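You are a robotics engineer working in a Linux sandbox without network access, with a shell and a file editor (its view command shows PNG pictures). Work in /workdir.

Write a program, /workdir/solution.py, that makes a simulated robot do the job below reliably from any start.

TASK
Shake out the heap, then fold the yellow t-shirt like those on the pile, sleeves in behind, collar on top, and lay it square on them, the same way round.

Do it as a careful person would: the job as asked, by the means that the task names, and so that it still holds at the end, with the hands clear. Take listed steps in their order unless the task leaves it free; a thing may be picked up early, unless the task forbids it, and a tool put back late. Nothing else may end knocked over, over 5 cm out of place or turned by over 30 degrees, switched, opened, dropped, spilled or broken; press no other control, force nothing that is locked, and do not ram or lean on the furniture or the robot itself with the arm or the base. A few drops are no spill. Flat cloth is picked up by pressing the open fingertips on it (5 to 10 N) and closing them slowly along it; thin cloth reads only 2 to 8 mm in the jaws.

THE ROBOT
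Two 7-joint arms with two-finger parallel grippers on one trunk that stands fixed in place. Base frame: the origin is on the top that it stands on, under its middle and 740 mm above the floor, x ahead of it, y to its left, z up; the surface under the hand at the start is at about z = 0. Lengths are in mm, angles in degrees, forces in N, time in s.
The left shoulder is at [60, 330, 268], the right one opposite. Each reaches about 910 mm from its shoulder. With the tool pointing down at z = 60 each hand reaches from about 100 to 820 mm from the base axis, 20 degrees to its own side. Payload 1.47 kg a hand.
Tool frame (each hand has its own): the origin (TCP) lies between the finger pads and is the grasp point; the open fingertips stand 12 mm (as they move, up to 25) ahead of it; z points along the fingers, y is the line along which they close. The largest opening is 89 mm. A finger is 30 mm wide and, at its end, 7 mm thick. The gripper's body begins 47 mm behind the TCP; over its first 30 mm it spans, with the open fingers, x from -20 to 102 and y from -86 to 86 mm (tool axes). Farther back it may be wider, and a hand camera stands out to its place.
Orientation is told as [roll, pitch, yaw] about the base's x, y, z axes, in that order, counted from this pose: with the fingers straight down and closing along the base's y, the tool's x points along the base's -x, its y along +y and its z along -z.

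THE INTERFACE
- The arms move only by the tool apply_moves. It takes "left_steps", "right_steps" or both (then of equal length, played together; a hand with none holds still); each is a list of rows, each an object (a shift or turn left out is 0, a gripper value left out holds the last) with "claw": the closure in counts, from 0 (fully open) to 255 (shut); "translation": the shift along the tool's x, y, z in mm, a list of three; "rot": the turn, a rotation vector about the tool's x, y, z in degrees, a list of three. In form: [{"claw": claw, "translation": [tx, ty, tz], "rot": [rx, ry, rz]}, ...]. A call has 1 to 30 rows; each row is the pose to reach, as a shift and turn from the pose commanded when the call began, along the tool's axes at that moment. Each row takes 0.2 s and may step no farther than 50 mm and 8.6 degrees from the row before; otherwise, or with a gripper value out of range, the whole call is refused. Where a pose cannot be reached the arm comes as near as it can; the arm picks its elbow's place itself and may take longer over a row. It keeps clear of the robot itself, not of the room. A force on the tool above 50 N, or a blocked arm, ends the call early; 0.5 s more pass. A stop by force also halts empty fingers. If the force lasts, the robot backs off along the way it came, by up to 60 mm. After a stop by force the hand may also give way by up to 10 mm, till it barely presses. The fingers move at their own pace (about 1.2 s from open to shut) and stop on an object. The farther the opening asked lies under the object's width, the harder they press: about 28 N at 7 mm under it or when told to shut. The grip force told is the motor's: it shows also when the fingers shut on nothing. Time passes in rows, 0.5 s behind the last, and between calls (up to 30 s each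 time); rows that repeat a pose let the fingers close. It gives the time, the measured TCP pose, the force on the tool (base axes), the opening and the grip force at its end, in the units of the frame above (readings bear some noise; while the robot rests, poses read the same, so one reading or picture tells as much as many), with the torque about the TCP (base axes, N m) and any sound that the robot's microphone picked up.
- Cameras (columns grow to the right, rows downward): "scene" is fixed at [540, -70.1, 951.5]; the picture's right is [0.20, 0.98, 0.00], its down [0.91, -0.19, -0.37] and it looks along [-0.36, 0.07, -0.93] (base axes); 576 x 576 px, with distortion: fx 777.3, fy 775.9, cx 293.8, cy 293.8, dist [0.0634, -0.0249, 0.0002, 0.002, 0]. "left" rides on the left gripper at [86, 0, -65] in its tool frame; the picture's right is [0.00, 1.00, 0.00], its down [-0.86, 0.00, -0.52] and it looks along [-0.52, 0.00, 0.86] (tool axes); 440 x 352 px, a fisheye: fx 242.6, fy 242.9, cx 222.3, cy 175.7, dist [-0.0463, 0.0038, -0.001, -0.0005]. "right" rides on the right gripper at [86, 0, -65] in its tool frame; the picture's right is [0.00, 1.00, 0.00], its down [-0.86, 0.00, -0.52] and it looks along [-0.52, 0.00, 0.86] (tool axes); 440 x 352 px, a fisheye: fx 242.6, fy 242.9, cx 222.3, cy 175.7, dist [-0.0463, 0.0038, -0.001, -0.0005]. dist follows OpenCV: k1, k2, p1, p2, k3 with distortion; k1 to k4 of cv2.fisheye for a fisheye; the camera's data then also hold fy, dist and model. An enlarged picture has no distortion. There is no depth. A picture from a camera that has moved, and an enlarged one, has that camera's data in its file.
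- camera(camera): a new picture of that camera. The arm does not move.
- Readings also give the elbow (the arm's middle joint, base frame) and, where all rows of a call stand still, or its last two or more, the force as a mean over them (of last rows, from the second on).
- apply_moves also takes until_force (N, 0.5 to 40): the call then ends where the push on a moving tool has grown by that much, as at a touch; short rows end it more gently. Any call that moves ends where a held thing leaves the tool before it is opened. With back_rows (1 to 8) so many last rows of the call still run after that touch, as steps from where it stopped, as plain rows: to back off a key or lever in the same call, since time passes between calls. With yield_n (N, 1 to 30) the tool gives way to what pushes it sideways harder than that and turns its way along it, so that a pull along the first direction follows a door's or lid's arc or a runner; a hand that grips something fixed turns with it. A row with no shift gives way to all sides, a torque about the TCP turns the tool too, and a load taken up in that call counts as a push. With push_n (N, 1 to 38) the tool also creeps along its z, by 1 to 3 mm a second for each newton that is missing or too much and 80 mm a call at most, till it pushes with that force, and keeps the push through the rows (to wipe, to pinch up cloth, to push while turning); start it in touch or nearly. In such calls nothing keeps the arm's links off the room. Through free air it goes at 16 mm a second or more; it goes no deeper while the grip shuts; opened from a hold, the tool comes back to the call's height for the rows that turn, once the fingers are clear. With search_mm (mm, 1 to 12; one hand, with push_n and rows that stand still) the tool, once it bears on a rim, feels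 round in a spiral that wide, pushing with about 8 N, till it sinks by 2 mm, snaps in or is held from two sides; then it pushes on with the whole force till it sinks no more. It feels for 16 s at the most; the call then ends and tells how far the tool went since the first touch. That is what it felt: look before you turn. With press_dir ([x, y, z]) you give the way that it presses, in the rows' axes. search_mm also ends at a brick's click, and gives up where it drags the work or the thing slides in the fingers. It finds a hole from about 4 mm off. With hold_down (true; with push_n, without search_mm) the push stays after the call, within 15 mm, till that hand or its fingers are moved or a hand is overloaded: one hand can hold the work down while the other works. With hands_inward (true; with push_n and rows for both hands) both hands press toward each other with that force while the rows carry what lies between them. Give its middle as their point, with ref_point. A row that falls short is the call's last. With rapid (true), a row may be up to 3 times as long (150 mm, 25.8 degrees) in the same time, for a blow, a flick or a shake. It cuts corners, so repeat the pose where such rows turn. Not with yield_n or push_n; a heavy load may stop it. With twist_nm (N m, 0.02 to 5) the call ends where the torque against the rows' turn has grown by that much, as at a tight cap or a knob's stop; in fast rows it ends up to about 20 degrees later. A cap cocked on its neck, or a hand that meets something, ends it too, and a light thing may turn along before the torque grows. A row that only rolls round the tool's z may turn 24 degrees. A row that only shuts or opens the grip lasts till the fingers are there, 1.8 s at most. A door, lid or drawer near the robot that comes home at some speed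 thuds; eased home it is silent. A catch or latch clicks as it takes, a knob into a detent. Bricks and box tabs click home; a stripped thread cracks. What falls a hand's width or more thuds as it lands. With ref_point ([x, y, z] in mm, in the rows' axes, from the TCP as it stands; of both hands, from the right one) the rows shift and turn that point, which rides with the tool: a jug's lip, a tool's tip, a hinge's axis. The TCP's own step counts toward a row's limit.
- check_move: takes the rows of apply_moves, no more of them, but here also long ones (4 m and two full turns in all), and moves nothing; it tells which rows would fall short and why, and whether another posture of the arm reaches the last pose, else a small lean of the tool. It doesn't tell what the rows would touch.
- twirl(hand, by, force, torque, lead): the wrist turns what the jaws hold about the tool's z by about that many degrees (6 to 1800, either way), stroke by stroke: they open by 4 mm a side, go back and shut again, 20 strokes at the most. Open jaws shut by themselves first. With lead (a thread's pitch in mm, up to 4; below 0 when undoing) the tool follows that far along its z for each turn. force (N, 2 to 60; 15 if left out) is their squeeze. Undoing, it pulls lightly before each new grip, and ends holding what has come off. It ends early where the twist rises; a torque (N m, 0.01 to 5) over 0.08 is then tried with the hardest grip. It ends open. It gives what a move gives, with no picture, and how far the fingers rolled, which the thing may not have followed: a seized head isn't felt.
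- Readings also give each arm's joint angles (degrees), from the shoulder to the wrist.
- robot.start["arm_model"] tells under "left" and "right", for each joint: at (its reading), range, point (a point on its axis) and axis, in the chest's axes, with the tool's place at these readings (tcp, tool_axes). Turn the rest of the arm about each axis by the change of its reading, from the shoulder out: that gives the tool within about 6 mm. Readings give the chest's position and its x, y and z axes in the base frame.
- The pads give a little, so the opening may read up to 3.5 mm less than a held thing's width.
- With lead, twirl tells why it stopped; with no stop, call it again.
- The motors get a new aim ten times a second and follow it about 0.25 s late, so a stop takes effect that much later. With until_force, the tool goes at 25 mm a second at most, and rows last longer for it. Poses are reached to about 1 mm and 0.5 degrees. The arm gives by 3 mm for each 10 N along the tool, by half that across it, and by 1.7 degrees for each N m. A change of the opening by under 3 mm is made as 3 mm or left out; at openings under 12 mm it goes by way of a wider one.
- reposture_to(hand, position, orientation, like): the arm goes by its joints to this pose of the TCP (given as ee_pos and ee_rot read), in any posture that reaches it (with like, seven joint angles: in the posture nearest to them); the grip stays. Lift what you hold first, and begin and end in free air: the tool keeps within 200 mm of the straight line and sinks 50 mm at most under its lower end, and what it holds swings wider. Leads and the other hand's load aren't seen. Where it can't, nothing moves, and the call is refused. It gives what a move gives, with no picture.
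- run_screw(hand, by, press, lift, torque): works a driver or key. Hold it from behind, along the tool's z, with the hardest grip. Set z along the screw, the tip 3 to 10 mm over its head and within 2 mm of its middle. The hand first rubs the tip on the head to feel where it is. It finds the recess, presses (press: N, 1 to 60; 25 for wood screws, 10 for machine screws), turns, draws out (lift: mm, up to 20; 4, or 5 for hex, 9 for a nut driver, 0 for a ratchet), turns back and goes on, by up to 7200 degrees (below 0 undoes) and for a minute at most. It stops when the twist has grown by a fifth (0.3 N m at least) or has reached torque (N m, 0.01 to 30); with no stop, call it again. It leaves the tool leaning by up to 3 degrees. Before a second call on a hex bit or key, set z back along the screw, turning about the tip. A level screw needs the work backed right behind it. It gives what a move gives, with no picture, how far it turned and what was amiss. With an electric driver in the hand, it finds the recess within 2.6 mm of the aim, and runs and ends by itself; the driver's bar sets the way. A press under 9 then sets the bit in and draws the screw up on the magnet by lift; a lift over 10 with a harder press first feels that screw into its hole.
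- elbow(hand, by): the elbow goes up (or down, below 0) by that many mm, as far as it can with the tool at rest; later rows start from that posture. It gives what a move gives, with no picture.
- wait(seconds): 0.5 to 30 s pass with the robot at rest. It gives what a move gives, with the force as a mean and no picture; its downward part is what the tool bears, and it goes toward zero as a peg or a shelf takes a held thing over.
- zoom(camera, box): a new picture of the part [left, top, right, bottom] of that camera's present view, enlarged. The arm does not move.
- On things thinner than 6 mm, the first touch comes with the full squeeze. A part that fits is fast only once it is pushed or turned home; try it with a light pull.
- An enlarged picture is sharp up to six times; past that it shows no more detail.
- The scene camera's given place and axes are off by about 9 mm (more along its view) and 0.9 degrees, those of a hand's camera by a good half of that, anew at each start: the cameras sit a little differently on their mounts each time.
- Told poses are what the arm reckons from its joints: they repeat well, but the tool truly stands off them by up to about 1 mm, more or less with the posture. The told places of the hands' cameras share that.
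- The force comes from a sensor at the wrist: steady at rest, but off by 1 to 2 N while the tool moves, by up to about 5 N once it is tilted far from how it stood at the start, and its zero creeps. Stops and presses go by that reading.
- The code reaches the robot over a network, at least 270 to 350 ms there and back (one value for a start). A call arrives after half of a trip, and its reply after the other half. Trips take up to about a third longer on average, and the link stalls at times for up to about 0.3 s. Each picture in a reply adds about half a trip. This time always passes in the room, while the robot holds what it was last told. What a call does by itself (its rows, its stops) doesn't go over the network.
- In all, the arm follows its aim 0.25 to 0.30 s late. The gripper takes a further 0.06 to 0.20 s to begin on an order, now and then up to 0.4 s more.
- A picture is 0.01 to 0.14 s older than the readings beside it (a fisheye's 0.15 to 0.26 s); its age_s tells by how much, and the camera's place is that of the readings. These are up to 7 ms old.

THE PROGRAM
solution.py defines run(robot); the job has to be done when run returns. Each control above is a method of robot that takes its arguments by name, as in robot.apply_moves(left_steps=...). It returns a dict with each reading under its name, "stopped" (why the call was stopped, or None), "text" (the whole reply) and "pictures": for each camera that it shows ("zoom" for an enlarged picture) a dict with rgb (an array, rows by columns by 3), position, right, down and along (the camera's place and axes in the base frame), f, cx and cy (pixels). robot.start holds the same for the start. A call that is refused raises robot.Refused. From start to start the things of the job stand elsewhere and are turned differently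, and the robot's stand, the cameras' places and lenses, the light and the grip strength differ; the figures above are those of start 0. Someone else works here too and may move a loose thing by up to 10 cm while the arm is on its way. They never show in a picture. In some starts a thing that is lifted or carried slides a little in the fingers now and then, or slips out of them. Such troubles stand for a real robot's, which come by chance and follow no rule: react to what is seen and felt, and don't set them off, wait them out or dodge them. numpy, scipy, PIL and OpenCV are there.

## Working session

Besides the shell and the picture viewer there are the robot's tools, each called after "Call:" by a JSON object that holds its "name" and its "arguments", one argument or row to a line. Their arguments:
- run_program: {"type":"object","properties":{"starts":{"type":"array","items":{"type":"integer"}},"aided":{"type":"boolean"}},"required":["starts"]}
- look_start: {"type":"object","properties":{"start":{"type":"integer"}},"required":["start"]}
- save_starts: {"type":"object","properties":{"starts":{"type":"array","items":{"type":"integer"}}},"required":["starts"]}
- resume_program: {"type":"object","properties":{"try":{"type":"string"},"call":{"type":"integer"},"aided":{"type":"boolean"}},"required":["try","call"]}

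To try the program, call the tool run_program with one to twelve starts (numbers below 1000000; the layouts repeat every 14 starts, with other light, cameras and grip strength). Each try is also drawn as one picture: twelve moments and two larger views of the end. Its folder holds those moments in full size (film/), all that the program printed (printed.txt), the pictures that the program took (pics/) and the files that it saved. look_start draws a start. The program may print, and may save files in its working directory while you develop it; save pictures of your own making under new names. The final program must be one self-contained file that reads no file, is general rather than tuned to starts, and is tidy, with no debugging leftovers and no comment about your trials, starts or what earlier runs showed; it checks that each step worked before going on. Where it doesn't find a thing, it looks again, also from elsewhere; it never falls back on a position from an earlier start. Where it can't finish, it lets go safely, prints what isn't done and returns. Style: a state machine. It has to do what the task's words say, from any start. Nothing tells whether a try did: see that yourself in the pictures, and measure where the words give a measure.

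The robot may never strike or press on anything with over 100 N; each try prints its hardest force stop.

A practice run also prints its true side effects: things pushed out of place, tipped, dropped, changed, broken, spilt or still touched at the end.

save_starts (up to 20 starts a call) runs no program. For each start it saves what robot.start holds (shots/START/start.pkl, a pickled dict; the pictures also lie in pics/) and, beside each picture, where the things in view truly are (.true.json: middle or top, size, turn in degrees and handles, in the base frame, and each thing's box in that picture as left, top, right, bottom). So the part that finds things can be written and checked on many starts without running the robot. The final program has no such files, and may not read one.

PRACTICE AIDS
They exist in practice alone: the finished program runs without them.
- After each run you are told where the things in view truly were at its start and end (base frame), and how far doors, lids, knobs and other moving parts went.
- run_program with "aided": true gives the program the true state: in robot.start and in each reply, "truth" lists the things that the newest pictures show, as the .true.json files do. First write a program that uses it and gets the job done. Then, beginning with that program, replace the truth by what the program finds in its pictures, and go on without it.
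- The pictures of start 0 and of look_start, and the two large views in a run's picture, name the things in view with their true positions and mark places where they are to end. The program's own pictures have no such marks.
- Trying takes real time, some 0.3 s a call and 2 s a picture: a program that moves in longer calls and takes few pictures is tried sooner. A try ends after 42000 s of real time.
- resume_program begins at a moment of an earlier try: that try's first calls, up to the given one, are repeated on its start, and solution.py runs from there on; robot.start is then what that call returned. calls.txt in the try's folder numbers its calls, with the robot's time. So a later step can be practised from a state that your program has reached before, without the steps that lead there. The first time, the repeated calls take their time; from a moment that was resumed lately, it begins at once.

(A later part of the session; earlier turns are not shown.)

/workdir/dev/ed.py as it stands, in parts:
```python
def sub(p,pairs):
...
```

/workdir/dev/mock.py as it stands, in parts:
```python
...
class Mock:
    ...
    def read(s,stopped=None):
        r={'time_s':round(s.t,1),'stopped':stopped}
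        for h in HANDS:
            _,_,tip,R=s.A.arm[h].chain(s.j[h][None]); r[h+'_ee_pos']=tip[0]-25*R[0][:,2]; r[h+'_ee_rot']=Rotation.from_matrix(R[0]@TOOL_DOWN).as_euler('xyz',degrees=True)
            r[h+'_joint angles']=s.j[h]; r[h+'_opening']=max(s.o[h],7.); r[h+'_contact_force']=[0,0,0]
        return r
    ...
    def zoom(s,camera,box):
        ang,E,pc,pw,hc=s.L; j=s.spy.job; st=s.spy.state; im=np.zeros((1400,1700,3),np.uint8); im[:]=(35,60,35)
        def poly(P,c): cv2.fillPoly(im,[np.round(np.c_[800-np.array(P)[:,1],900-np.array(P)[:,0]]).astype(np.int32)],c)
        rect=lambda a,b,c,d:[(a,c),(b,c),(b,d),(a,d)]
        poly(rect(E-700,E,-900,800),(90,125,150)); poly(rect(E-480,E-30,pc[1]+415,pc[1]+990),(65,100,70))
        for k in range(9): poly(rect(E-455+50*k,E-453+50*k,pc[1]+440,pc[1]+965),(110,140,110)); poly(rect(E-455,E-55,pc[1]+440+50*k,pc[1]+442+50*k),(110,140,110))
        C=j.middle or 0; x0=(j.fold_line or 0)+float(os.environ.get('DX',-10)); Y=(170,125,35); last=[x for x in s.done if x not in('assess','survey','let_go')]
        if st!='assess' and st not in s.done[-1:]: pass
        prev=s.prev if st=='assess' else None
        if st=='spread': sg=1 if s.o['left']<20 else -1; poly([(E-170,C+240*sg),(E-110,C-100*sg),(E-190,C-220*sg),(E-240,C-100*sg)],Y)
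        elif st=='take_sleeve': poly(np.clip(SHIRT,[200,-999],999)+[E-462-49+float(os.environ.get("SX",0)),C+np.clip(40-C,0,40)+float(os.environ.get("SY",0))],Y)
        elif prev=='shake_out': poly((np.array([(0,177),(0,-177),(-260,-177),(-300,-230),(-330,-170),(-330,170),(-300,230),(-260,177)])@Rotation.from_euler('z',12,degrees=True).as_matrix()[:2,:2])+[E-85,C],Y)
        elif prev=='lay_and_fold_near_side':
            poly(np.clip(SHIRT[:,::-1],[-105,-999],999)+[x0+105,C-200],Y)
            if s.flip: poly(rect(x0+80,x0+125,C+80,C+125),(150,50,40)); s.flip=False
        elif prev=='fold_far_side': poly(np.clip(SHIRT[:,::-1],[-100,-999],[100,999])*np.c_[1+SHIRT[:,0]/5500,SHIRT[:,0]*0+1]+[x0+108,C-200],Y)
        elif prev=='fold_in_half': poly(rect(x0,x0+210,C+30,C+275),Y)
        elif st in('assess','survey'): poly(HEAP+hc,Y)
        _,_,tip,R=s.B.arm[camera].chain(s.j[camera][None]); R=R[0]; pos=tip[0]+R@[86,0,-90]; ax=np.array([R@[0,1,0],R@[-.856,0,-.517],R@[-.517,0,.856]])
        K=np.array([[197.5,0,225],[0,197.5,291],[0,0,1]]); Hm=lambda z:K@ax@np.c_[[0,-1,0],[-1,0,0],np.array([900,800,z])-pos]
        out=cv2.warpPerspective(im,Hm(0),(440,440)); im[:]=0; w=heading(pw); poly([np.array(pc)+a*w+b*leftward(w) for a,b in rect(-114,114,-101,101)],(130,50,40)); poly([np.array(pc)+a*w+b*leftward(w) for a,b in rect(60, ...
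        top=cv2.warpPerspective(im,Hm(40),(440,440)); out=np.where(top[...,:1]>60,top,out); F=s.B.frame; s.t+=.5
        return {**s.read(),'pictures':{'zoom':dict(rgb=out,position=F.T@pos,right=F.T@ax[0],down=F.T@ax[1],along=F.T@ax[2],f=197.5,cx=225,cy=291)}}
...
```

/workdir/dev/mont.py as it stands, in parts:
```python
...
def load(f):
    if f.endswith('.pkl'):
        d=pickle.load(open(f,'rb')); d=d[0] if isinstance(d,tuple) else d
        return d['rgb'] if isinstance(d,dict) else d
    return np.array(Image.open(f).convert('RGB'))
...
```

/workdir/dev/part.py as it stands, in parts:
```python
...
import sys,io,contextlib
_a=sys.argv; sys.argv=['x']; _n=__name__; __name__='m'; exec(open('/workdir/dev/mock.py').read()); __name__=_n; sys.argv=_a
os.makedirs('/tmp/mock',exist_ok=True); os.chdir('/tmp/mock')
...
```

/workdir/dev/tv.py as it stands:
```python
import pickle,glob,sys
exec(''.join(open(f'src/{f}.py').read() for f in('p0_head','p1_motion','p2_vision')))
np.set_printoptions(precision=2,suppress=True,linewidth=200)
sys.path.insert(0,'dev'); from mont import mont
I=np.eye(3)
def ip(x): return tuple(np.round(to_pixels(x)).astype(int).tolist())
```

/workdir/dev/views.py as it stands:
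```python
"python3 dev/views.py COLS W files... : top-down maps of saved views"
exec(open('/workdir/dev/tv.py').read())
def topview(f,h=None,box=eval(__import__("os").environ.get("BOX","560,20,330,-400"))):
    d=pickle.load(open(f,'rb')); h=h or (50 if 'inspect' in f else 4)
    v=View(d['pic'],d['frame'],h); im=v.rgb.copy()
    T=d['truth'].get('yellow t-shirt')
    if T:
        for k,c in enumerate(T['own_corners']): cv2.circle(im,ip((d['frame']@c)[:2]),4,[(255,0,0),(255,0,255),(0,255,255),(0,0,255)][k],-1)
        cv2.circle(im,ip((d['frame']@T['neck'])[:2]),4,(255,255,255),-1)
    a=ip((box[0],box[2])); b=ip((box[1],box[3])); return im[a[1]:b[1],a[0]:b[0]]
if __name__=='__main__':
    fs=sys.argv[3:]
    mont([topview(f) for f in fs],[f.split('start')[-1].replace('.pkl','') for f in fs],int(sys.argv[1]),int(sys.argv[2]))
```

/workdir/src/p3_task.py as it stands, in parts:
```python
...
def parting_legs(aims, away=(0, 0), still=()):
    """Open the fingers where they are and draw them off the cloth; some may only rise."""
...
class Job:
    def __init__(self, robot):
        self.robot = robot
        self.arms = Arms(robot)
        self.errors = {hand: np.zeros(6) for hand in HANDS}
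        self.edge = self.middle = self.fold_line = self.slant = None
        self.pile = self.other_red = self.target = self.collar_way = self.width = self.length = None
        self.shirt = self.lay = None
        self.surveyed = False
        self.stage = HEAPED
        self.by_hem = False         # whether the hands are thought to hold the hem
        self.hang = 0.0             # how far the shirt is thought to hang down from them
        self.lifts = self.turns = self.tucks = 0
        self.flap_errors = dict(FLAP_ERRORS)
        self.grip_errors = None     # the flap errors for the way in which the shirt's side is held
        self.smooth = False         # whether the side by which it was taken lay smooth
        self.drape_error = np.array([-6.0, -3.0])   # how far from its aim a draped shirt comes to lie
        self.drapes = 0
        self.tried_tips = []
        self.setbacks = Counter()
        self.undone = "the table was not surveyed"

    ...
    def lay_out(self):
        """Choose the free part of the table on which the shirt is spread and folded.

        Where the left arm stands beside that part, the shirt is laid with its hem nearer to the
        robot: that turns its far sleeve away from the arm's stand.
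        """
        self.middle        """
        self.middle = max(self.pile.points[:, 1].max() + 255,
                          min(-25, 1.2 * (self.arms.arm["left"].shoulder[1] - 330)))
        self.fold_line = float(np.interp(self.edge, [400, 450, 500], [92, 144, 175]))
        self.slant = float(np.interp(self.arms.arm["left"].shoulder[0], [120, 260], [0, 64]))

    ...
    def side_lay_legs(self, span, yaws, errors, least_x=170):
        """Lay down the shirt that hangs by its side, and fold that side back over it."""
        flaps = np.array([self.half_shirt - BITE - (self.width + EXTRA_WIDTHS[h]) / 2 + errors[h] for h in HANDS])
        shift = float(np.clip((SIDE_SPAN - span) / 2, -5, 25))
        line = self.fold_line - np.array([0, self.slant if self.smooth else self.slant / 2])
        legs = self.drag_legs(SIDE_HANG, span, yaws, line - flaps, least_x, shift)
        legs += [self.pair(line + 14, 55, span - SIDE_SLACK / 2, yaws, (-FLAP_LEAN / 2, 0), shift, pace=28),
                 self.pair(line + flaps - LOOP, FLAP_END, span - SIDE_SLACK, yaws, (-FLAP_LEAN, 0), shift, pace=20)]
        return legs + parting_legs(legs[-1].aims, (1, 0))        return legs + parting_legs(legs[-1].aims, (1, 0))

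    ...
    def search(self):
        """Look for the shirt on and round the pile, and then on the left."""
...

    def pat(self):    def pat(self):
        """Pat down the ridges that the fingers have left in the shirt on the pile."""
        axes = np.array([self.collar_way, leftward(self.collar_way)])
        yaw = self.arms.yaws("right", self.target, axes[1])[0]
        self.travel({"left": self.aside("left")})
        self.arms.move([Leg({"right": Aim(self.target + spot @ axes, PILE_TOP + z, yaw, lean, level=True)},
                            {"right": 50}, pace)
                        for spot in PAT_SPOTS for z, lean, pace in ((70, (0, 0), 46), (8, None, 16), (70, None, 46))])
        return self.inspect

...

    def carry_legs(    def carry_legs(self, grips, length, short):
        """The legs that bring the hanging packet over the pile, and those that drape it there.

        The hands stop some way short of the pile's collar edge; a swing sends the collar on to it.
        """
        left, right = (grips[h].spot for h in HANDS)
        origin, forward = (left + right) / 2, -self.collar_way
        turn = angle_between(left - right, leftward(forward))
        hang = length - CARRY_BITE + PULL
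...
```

```bash
cd /workdir && cat > /tmp/e2.py <<'E'
exec(open('/workdir/dev/ed.py').read())
sub('p3_task.py',[
('    def pat(self):    def pat(self):','    def pat(self):'),
('    def carry_legs(    def carry_legs(','    def carry_legs('),
('''        self.middle        """
        self.middle''','        self.middle'),
('''        return legs + parting_legs(legs[-1].aims, (1, 0))        return legs + parting_legs(legs[-1].aims, (1, 0))''','''        return legs + parting_legs(legs[-1].aims, (1, 0))'''),
])
sub('/workdir/dev/mock.py',[
("        prev=s.prev if st=='assess' else None\n","        prev=s.prev if st=='assess' else None\n        ROT=float(os.environ.get('ROT',-8)) if ang else 0\n        def rot(P): o=np.array([x0,C+200]); return (np.array(P)-o)@Rotation.from_euler('z',ROT,degrees=True).as_matrix()[:2,:2].T+o+[0,float(os.environ.get('DY',0))]\n"),
("poly(np.clip(SHIRT[:,::-1],[-105,-999],999)+[x0+105,C-200],Y)","poly(rot(np.clip(SHIRT[:,::-1],[-105,-999],999)+[x0+105,C-200]),Y)"),
("poly(np.clip(SHIRT[:,::-1],[-100,-999],[100,999])*np.c_[1+SHIRT[:,0]/5500,SHIRT[:,0]*0+1]+[x0+108,C-200],Y)","poly(rot(np.clip(SHIRT[:,::-1],[-100,-999],[100,999])*np.c_[1+SHIRT[:,0]/5500,SHIRT[:,0]*0+1]+[x0+108,C-200]),Y)"),
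("poly(rect(x0,x0+210,C+30,C+275),Y)","poly(rot(rect(x0,x0+210,C+30,C+275)),Y)"),
])
E
python3 /tmp/e2.py; ./build.sh dev; time DX=-24 DY=-12 H=4 N=22 dev/m2.sh 0f,7 4,8f; grep -E "==|grips|drag end|cross|LOW" /tmp/mock/log0f.txt | cut -c1-190
```

```text
0f cpu 56 sim 290 survey spread shake_out take_edge shake_out take_slee lay_and_f turn_over lay_and_f fold_far_ fold_in_h carry short 40  pat inspect spread let_go | Not done: the shirt is not folded and laid on the pile.
     {survey: [99, 40, 12, 17, 14], assess: [31, 23, 20, 15, 21], spread: [85, 19, 21, 26, 15], shake_ou: [91, 27, 18, 24, 23], take_edg: [99, 16, 33, 19, 11], take_sle: [12, 46, 19, 25, 25], lay_and_: [99, 16, 19, 27, 38], turn_ove: [99, 12, 26, 12, 7], fold_far: [88, 36, -2, 29, 22], fold_in_: [4, 13, 32, 24, 26], carry: [14, 20, 10, 44, 24], pat: [43, 68, 19, 25, 11], inspect: [99, 85, 17, 3, 11], let_go: [48, 60,
7 cpu 52 sim 292 survey spread shake_out take_edge shake_out take_slee lay_and_f turn_over lay_and_f fold_far_ fold_in_h carry short 50  pat inspect spread let_go | Not done: the shirt is not folded and laid on the pile.
     {survey: [99, 99, 27, 14, 14], assess: [11, 28, 26, 17, 35], spread: [10, 31, 21, 31, 14], shake_ou: [99, 31, 15, 19, 40], take_edg: [99, 45, 45, 13, 0], take_sle: [16, 40, 39, 35, 5], lay_and_: [91, 27, 30, 33, 39], turn_ove: [99, 45, 45, 12, 0], fold_far: [87, 45, 25, 22, 22], fold_in_: [15, 17, 33, 24, 28], carry: [15, 11, 11, 61, 24], pat: [46, 55, 23, 38, 11], inspect: [99, 99, 23, 0, 8], let_go: [47, 88, 1
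4 cpu 51 sim 279 survey spread shake_out take_edge shake_out take_slee lay_and_f turn_over lay_and_f fold_far_ fold_in_h carry short 40  pat inspect spread let_go | Not done: the shirt is not folded and laid on the pile.
     {survey: [99, 99, 28, 14, 14], assess: [15, 19, 21, 40, 16], spread: [99, 44, 22, 14, 13], shake_ou: [99, 18, 18, 45, 17], take_edg: [99, 45, 45, 13, 0], take_sle: [12, 31, 20, 14, 7], lay_and_: [99, 15, 35, 41, 29], turn_ove: [99, 45, 45, 12, 0], fold_far: [99, 32, 19, 22, 22], fold_in_: [11, 30, 20, 38, 23], carry: [16, 15, 11, 42, 39], pat: [43, 99, 24, 18, 15], inspect: [99, 99, 21, 0, 10], let_go: [94, 35, 
8f cpu 53 sim 311 survey spread shake_out take_edge shake_out take_slee lay_and_f turn_over lay_and_f fold_far_ fold_in_h carry short 40  pat inspect spread let_go | Not done: the shirt is not folded and laid on the pile.
     {survey: [99, 99, 22, 14, 14], assess: [11, 20, 22, 27, 36], spread: [52, 44, 21, 22, 14], shake_ou: [99, 25, 14, 19, 40], take_edg: [99, 45, 45, 13, 0], take_sle: [19, 45, 26, 14, 8], lay_and_: [91, 27, 32, 33, 39], turn_ove: [99, 45, 45, 12, 0], fold_far: [99, 25, 21, 22, 11], fold_in_: [15, 17, 33, 25, 27], carry: [14, 13, 17, 65, 24], pat: [49, 19, 24, 52, 7], inspect: [99, 99, 26, 0, 7], let_go: [86, 90, 56
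L0f
   ?? best between -10 (22,17) leg 0 L[276, -251, 193, -8, -32, 247] R[190, -276, 140, -16, 0, 180]
   ?? best between -14 (21,17) leg 0 L[276, -251, 193, -24, -24, 112] R[190, -276, 140, -16, 0, 180]
   ?? best between 2 (21,22) leg 0 L[297, -300, 110, 0, -24, 90] R[145, -276, 118, -16, 16, 105]
   ?? best between 3 (22,22) leg 0 L[297, -300, 110, 0, -28, 270] R[145, -276, 118, -16, 16, 105]
L7
   ?? best between 9 (12,2) leg 20 L[114, -502, 172, -41, -46, 98] R[134, -645, 172, -22, 11, 98]
   ?? best between -7 (20,3) leg 17 L[69, -508, 282, -19, -39, 98] R[89, -651, 282, -14, 3, 278]
L4
L8f
   ?? best between -7 (21,1) leg 0 L[164, -309, 110, -9, -39, 77] R[424, -637, 330, 0, 0, 180]
   ?? best between -5 (22,1) leg 0 L[164, -309, 110, -10, -43, 257] R[424, -637, 330, 0, 0, 180]
   ?? best right own -11 (22,1) leg 0 L[424, 345, 330, 0, 0, 180] R[164, -309, 110, -12, -55, 257]
   ?? best right room -18 (0,0) leg 0 L[424, 345, 330, 0, 0, 180] R[164, -309, 110, -12, -55, 77]
== survey
== assess
== spread
   grips {'l': ([185.0, -285.0], 78, 0)} 
   grips {'r': ([218.0, -342.0], 173, 0)} 
== shake_out
   drag end [([120.0, 53.0], 105), ([120.0, -379.0], 105)]
== assess
== take_edge
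   grips {'l': ([329.0, -13.0], 168, 0), 'r': ([267.0, -304.0], 168, 0)} 
== shake_out
   drag end [([180.0, 30.0], 314), ([180.0, -276.0], 314)]
== take_sleeve
== lay_and_fold_near_side
   drag end [([70.0, 37.0], 90), ([57.0, -328.0], 45)]
== assess
   cross w 278 280 len 473 hemskew 0.1 taper 0.3 rough 1/1/1 beyond 82 ang -8.1 near 70 collar 104 line 97 errs [-1, 4]
== turn_over
   grips {'l': ([366.0, -43.0], 172, 0), 'r': ([276.0, -374.0], 262, 0)} 
== lay_and_fold_near_side
   drag end [([70.0, 37.0], 71), ([-15.0, -328.0], 45)]
== assess
   cross w 278 280 len 474 hemskew 0.1 taper 0.3 rough 1/1/1 beyond 82 ang -8.1 near 70 collar 104 line 97 errs [-6, 2]
== fold_far_side
   grips {'l': ([395.0, -68.0], 172, 0), 'r': ([276.0, -374.0], 262, 0)} u 52
   LOW fold_far_side [101.  55.  -1.] right wall -1 (5,0) leg 0 L[232, -35, 56, 0, 0, 0] R[177, -354, 55, 0, 0, 0]
   LOW fold_far_side [98. 59. -3.] right wall -3 (5,0) leg 0 L[232, -35, 71, 0, 0, 0] R[177, -353, 71, 0, 0, 0]
== assess
   cross w 197 214 len 472 hemskew 0.0 taper 2.5 rough 2/1/1 beyond 2 ang -7.9 near 71 collar 108 line 97 errs [-6, 2]
== fold_in_half
   grips {'l': ([59.0, -337.0], 172, 0), 'r': ([202.0, -357.0], 172, 0)} 
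== assess
== carry
   grips {'l': ([88.0, -107.0], 172, 0), 'r': ([231.0, -128.0], 172, 0)} 
== pat
== inspect
== assess
== spread
   grips {'l': ([347.0, -321.0], 69, 0)} 
   grips {'r': ([218.0, -342.0], 173, 0)} 
== let_go
real	1m48.707s
user	3m33.896s
sys	0m1.020s
```

```bash
cd /workdir && BOX=480,0,230,-520 python3 dev/views.py 4 400 runs/043_start210/v{21,22,24,25,04,05}_*.pkl runs/043_start238/v{04,05,08,09}_*.pkl runs/043_start294/v{06,07,30,31,18,19}_*.pkl; grep -A3 -E "pic v(21|24|04)" runs/043_start210/log.txt | grep grips;  for s in 210 238 294; do grep -A4 -E "== take_edge" runs/043_start$s/log.txt | grep -E "grips|lean" | head -0; done; awk '/pic v21/,/pic v22/' runs/043_start210/log.txt | cut -c1-160
```

```text
   grips {'l': ([337.0, -57.0], 158, 0), 'r': ([226.0, -331.0], 158, 0)} 
   grips {'l': ([333.0, -43.0], 156, 0), 'r': ([213.0, -315.0], 156, 0)} 
   grips {'l': ([303.0, -9.0], 170, 0), 'r': ([251.0, -308.0], 170, 0)} 
   #175 pic v21_assess ([[272, 238, 2], [402, -88, 13], [303, -92, 13], [43, 66, 1]], [106.0, 97.0, 48.0], 0.48, 87.0)
   shape 1 87702 [ 151.8 -121.8] [369.7 321.1] fill 0.74 print 4 [0.29, 0.29, 0.31, 0.35]
== take_edge
   grips {'l': ([333.0, -43.0], 156, 0), 'r': ([213.0, -315.0], 156, 0)} 
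   #176 t=612.5 [4389] apply l [270, 207, 28] F[-1, 2, 7] o2.9 r [377, -72, 28] F[1, -1, 5] o3.8  
      plan worst 21 now 40 elbow err 6 3 lean [ -7.   3. 156.] [ -4.   2. 156.]
   #177 t=616.2 [4423] apply l [260, 225, 510] F[0, 0, 0] o2.9 r [454, 26, 511] F[0, 1, 0] o3.8  
      plan worst 23 now 66 elbow err 1 1 lean [ -0.   1. 180.] [  8.  -8. 180.]
== shake_out
   #178 t=618.7 [4441] apply l [242, 246, 511] F[2, -1, 0] o2.9 r [474, 6, 511] F[-2, 2, 0] o3.8 stopped in row 5 (right hand): the force on the tool changed by
   span 317
   #179 t=621.4 [4461] apply l [251, 236, 510] F[0, 0, 0] o2.9 r [467, 12, 514] F[0, 1, 1] o3.5  
      plan worst 24 now 64 elbow err 0 3 lean [ -2.   6. 180.] [  8.  -8. 180.]
   drag end [([180.0, 32.0], 315), ([180.0, -285.0], 315)]
   #180 t=628.3 [4519] apply l [114, 152, 165] F[0, 0, 0] o2.9 r [343, -64, 167] F[-1, 1, 0] o3.5  
      plan worst 17 now 33 elbow err 2 1 lean [  7.  14. 180.] [-16.   0. 180.]
   #181 t=630.5 [4536] apply l [114, 154, 260] F[0, 0, 0] o40.6 r [344, -64, 167] F[0, 1, 0] o3.5  
      plan worst 30 now 33 elbow err 3 0 lean [  7.  14. 180.] [-16.   0. 180.]
== take_sleeve
   #182 t=632.8 [4553] apply l [223, 73, 466] F[0, 0, 0] o89.0 r [344, -64, 167] F[0, 0, 1] o3.5  
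      plan worst 30 now 33 elbow err 2 0 lean [ 15.   0. 180.] [-16.   0. 180.]
   #183 pic v22_take_sleeve ([[173, 164, 8], [354, -54, 147], [468, 32, 19], [258, 262, 10]], [391.0, 198.0, -24.0], 0.57, 156.0)
```

View /tmp/m0.png

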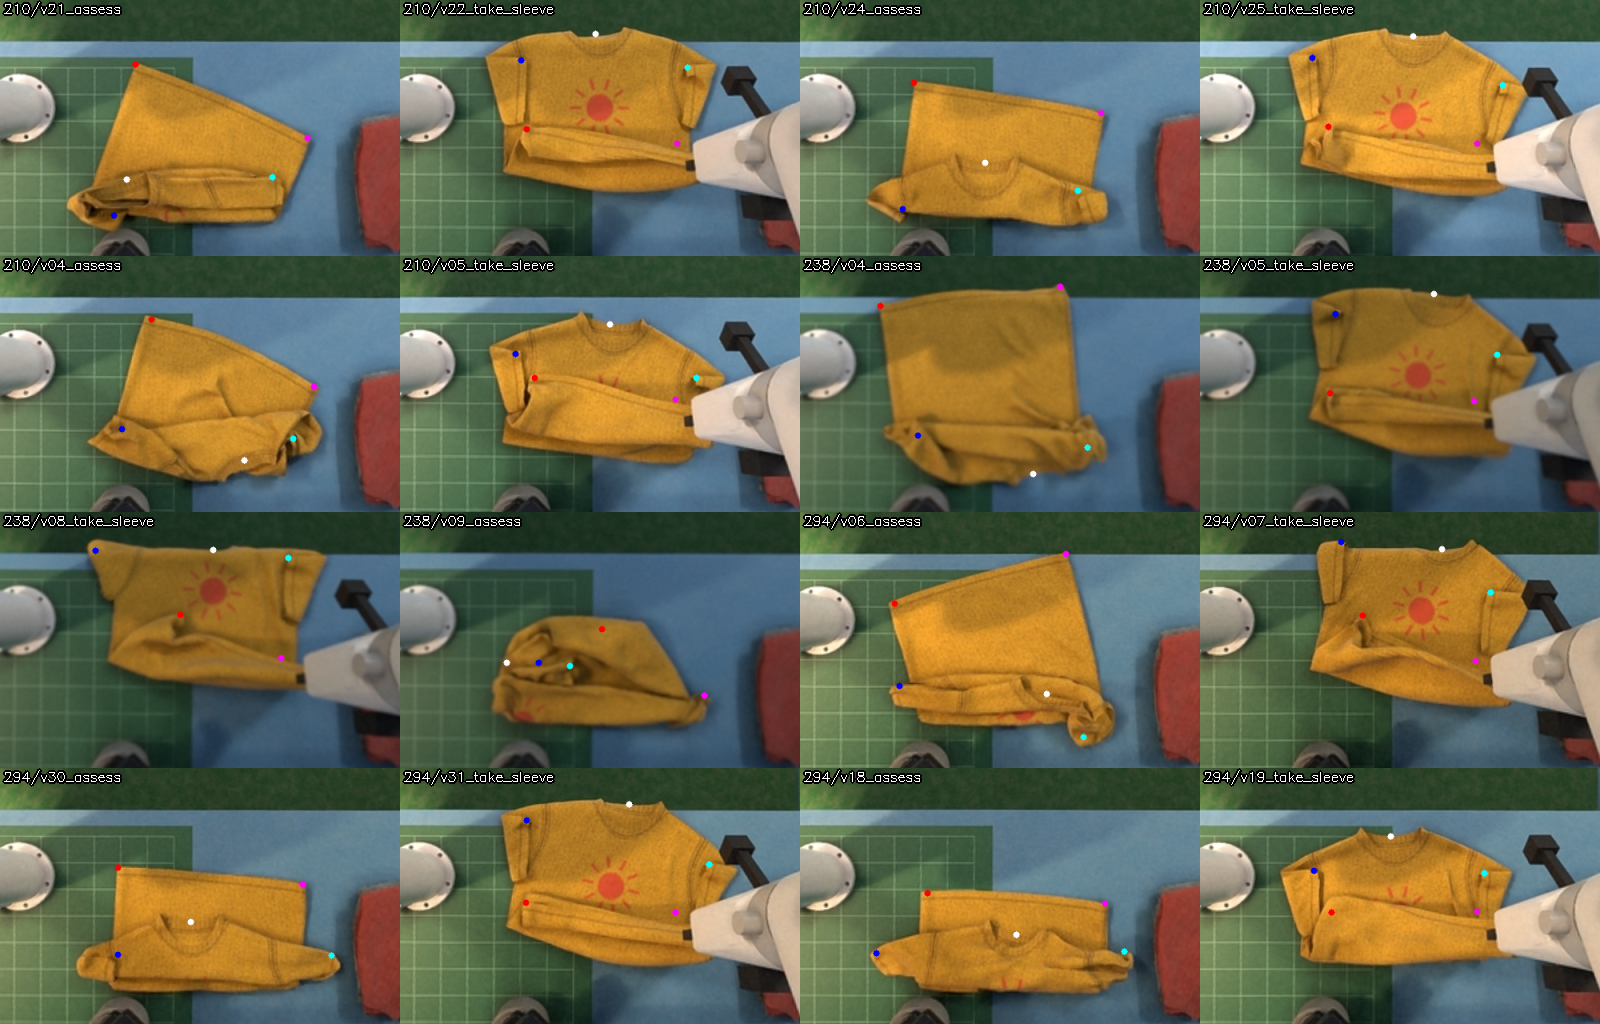

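```bash
cd /workdir && cat > dev/l1.py <<'E'
import sys,re,glob,pickle,numpy as np
for r in sys.argv[1:]:
    L=open(r+'/log.txt').read().split('\n'); cur=None
    for i,l in enumerate(L):
        if l.startswith('== take_edge'): cur={}
        if cur is None: continue
        m=re.search(r"grips \{'l': \(\[(\S+), (\S+)\], (\S+), 0\), 'r': \(\[(\S+), (\S+)\], (\S+),",l)
        if m and 'g' not in cur: cur['g']=[int(float(x)) for x in m.groups()]
        m=re.search(r'apply l \[\S+ \S+ (\d+)\]',l)
        if m and int(m[1])<40 and 'lean' not in cur: cur['lean']=[int(float(x)) for x in re.findall(r'-?\d+\.',L[i+1].split('lean')[-1])]
        m=re.search(r'drag end \[\(\[(\S+), (\S+)\], (\d+)',l)
        if m: cur['h']=m[3]
        m=re.search(r'span (\d+)',l)
        if m: cur['s']=m[1]
        m=re.search(r'pic (v\d+_take_sleeve)',l)
        if m:
            d=pickle.load(open(f'{r}/{m[1]}.pkl','rb')); T=d['truth']['yellow t-shirt']; f=lambda p:int((d['frame']@p)[0]-d['edge']-min(p[2],0))
            print('E%d'%(round(d['edge']/50)*50),r[-12:],'h',cur['h'],'span',cur['s'],'neck %4d'%f(T['neck']),'yaws',cur['g'][2],cur['g'][5],'lean',cur['lean'][:2],cur['lean'][3:5],L[i+1][:40] if 'take_sleeve:' in L[i+1] else ''); cur=None
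E
python3 dev/l1.py runs/035_* runs/036_* runs/043_* | sort -k1,1 -k8,8n
```

```text
E400 036_start252 h 318 span 321 neck  -76 yaws 180 180 lean [40, 0] [0, 0] 
E400 035_start224 h 329 span 317 neck  -65 yaws 163 163 lean [-8, 2] [0, 0] 
E400 043_start238 h 314 span 326 neck  -63 yaws -5 175 lean [32, -3] [-4, 0] 
E400 043_start210 h 315 span 316 neck  -51 yaws 158 158 lean [-4, 2] [0, 0] 
E400 036_start238 h 314 span 318 neck  -50 yaws 38 218 lean [25, 20] [0, 0] 
E400 043_start294 h 316 span 319 neck  -49 yaws 176 176 lean [28, -2] [-4, 0] 
E400 036_start266 h 317 span 331 neck  -46 yaws 7 187 lean [28, 4] [0, 0] 
E400 035_start210 h 328 span 306 neck  -43 yaws -3 177 lean [-44, 2] [0, 0] 
E400 036_start238 h 314 span 336 neck  -41 yaws 182 182 lean [28, 1] [0, 0] 
E400 036_start252 h 318 span 310 neck  -32 yaws 178 178 lean [-24, 1] [0, 0] 
E400 036_start266 h 317 span 313 neck  -32 yaws 167 167 lean [-16, 4] [0, 0] 
E400 043_start294 h 316 span 327 neck  -24 yaws 4 184 lean [28, 2] [-4, 0] 
E400 043_start210 h 315 span 319 neck   -7 yaws 175 175 lean [-20, 2] [0, 0] 
E400 036_start280 h 316 span 312 neck    0 yaws 181 181 lean [-28, 0] [0, 0] 
E400 043_start238 h 314 span 307 neck    4 yaws 186 186 lean [-32, -4] [0, 0] take_sleeve: the collar is not seen
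E400 043_start238 h 314 span 318 neck   15 yaws 177 177 lean [-24, 1] [0, 0] 
E400 043_start294 h 316 span 311 neck   15 yaws -6 174 lean [-40, 4] [0, 0] take_sleeve: the collar is not seen
E400 043_start210 h 315 span 319 neck   17 yaws 170 170 lean [-28, 5] [0, 0] take_sleeve: the collar is not seen
E400 036_start280 h 316 span 318 neck   27 yaws 175 175 lean [-16, 1] [0, 0] 
E400 043_start294 h 316 span 310 neck   34 yaws 149 196 lean [-24, 15] [0, 0] take_sleeve: the collar is not seen
E400 043_start210 h 315 span 317 neck   37 yaws 156 156 lean [-7, 3] [-4, 2] take_sleeve: the collar is not seen
E400 036_start266 h 317 span 330 neck   49 yaws 173 173 lean [-8, 1] [0, 0] 
E400 043_start238 h 314 span 330 neck   79 yaws 140 180 lean [-25, 20] [0, 0] 
E450 043_start291 h 269 span 328 neck  -90 yaws 180 360 lean [0, 0] [0, 0] 
E450 035_start207 h 277 span 317 neck  -72 yaws 67 247 lean [13, 29] [0, 0] 
E450 036_start235 h 268 span 310 neck  -71 yaws 181 361 lean [0, 0] [0, 0] 
E450 035_start204 h 278 span 311 neck  -66 yaws 180 360 lean [0, 0] [0, 0] 
E450 035_start217 h 276 span 322 neck  -66 yaws 180 360 lean [0, 0] [0, 0] 
E450 035_start203 h 276 span 324 neck  -65 yaws 182 362 lean [0, 0] [0, 0] 
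E450 036_start231 h 269 span 315 neck  -57 yaws 176 356 lean [0, 0] [0, 0] 
E450 036_start235 h 268 span 324 neck  -57 yaws 179 359 lean [0, 0] [0, 0] 
E450 043_start291 h 269 span 311 neck  -56 yaws 197 377 lean [0, 0] [8, 2] 
E450 036_start231 h 269 span 313 neck  -45 yaws 179 359 lean [0, 0] [0, 0] 
E450 035_start207 h 277 span 327 neck  -44 yaws 166 346 lean [0, 0] [0, 0] 
E450 043_start287 h 271 span 331 neck  -39 yaws 178 358 lean [0, 0] [0, 0] 
E450 043_start288 h 268 span 332 neck   19 yaws 177 357 lean [0, 0] [0, 0] 
E500 036_start233 h 219 span 335 neck -289 yaws 106 286 lean [2, -8] [0, 0] take_sleeve: the collar is not seen
E500 043_start290 h 218 span 293 neck  -78 yaws 199 379 lean [0, 0] [0, 0] 
E500 043_start283 h 219 span 298 neck  -65 yaws 201 381 lean [0, 0] [0, 0] 
E500 043_start293 h 219 span 326 neck  -57 yaws 181 361 lean [0, 0] [0, 0] 
E500 043_start292 h 219 span 304 neck  -55 yaws 165 345 lean [0, 0] [0, 0] 
E500 035_start198 h 221 span 320 neck  -54 yaws 174 354 lean [0, 0] [0, 0] 
E500 036_start236 h 220 span 305 neck  -54 yaws 160 340 lean [0, 0] [0, 0] 
E500 035_start197 h 222 span 311 neck  -53 yaws 179 359 lean [0, 0] [0, 0] 
E500 035_start199 h 219 span 302 neck  -53 yaws 208 388 lean [0, 0] [0, 0] 
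E500 036_start236 h 220 span 315 neck  -53 yaws 205 385 lean [-4, -2] [0, 0] 
E500 036_start228 h 219 span 322 neck  -52 yaws 168 348 lean [0, 0] [0, 0] 
E500 036_start236 h 220 span 322 neck  -51 yaws 183 363 lean [0, 0] [0, 0] 
E500 043_start286 h 219 span 316 neck  -51 yaws 181 361 lean [0, 0] [0, 0] 
E500 036_start226 h 218 span 327 neck  -50 yaws 178 358 lean [0, 0] [0, 0] 
E500 043_start286 h 219 span 317 neck  -50 yaws 177 357 lean [0, 0] [0, 0] 
E500 043_start283 h 219 span 281 neck  -48 yaws 175 355 lean [0, 0] [0, 0] 
E500 036_start225 h 220 span 314 neck  -47 yaws 178 358 lean [0, 0] [0, 0] 
E500 043_start293 h 219 span 323 neck  -47 yaws 182 362 lean [0, 0] [0, 0] 
E500 043_start285 h 219 span 323 neck  -46 yaws 182 362 lean [0, 0] [0, 0] 
E500 036_start230 h 219 span 312 neck  -42 yaws 165 345 lean [0, 0] [0, 0] 
E500 035_start209 h 222 span 325 neck  -41 yaws 178 358 lean [0, 0] [0, 0] 
E500 035_start201 h 221 span 316 neck  -36 yaws 181 361 lean [0, 0] [0, 0] 
E500 035_start206 h 223 span 329 neck  -32 yaws 177 357 lean [0, 0] [0, 0] 
```

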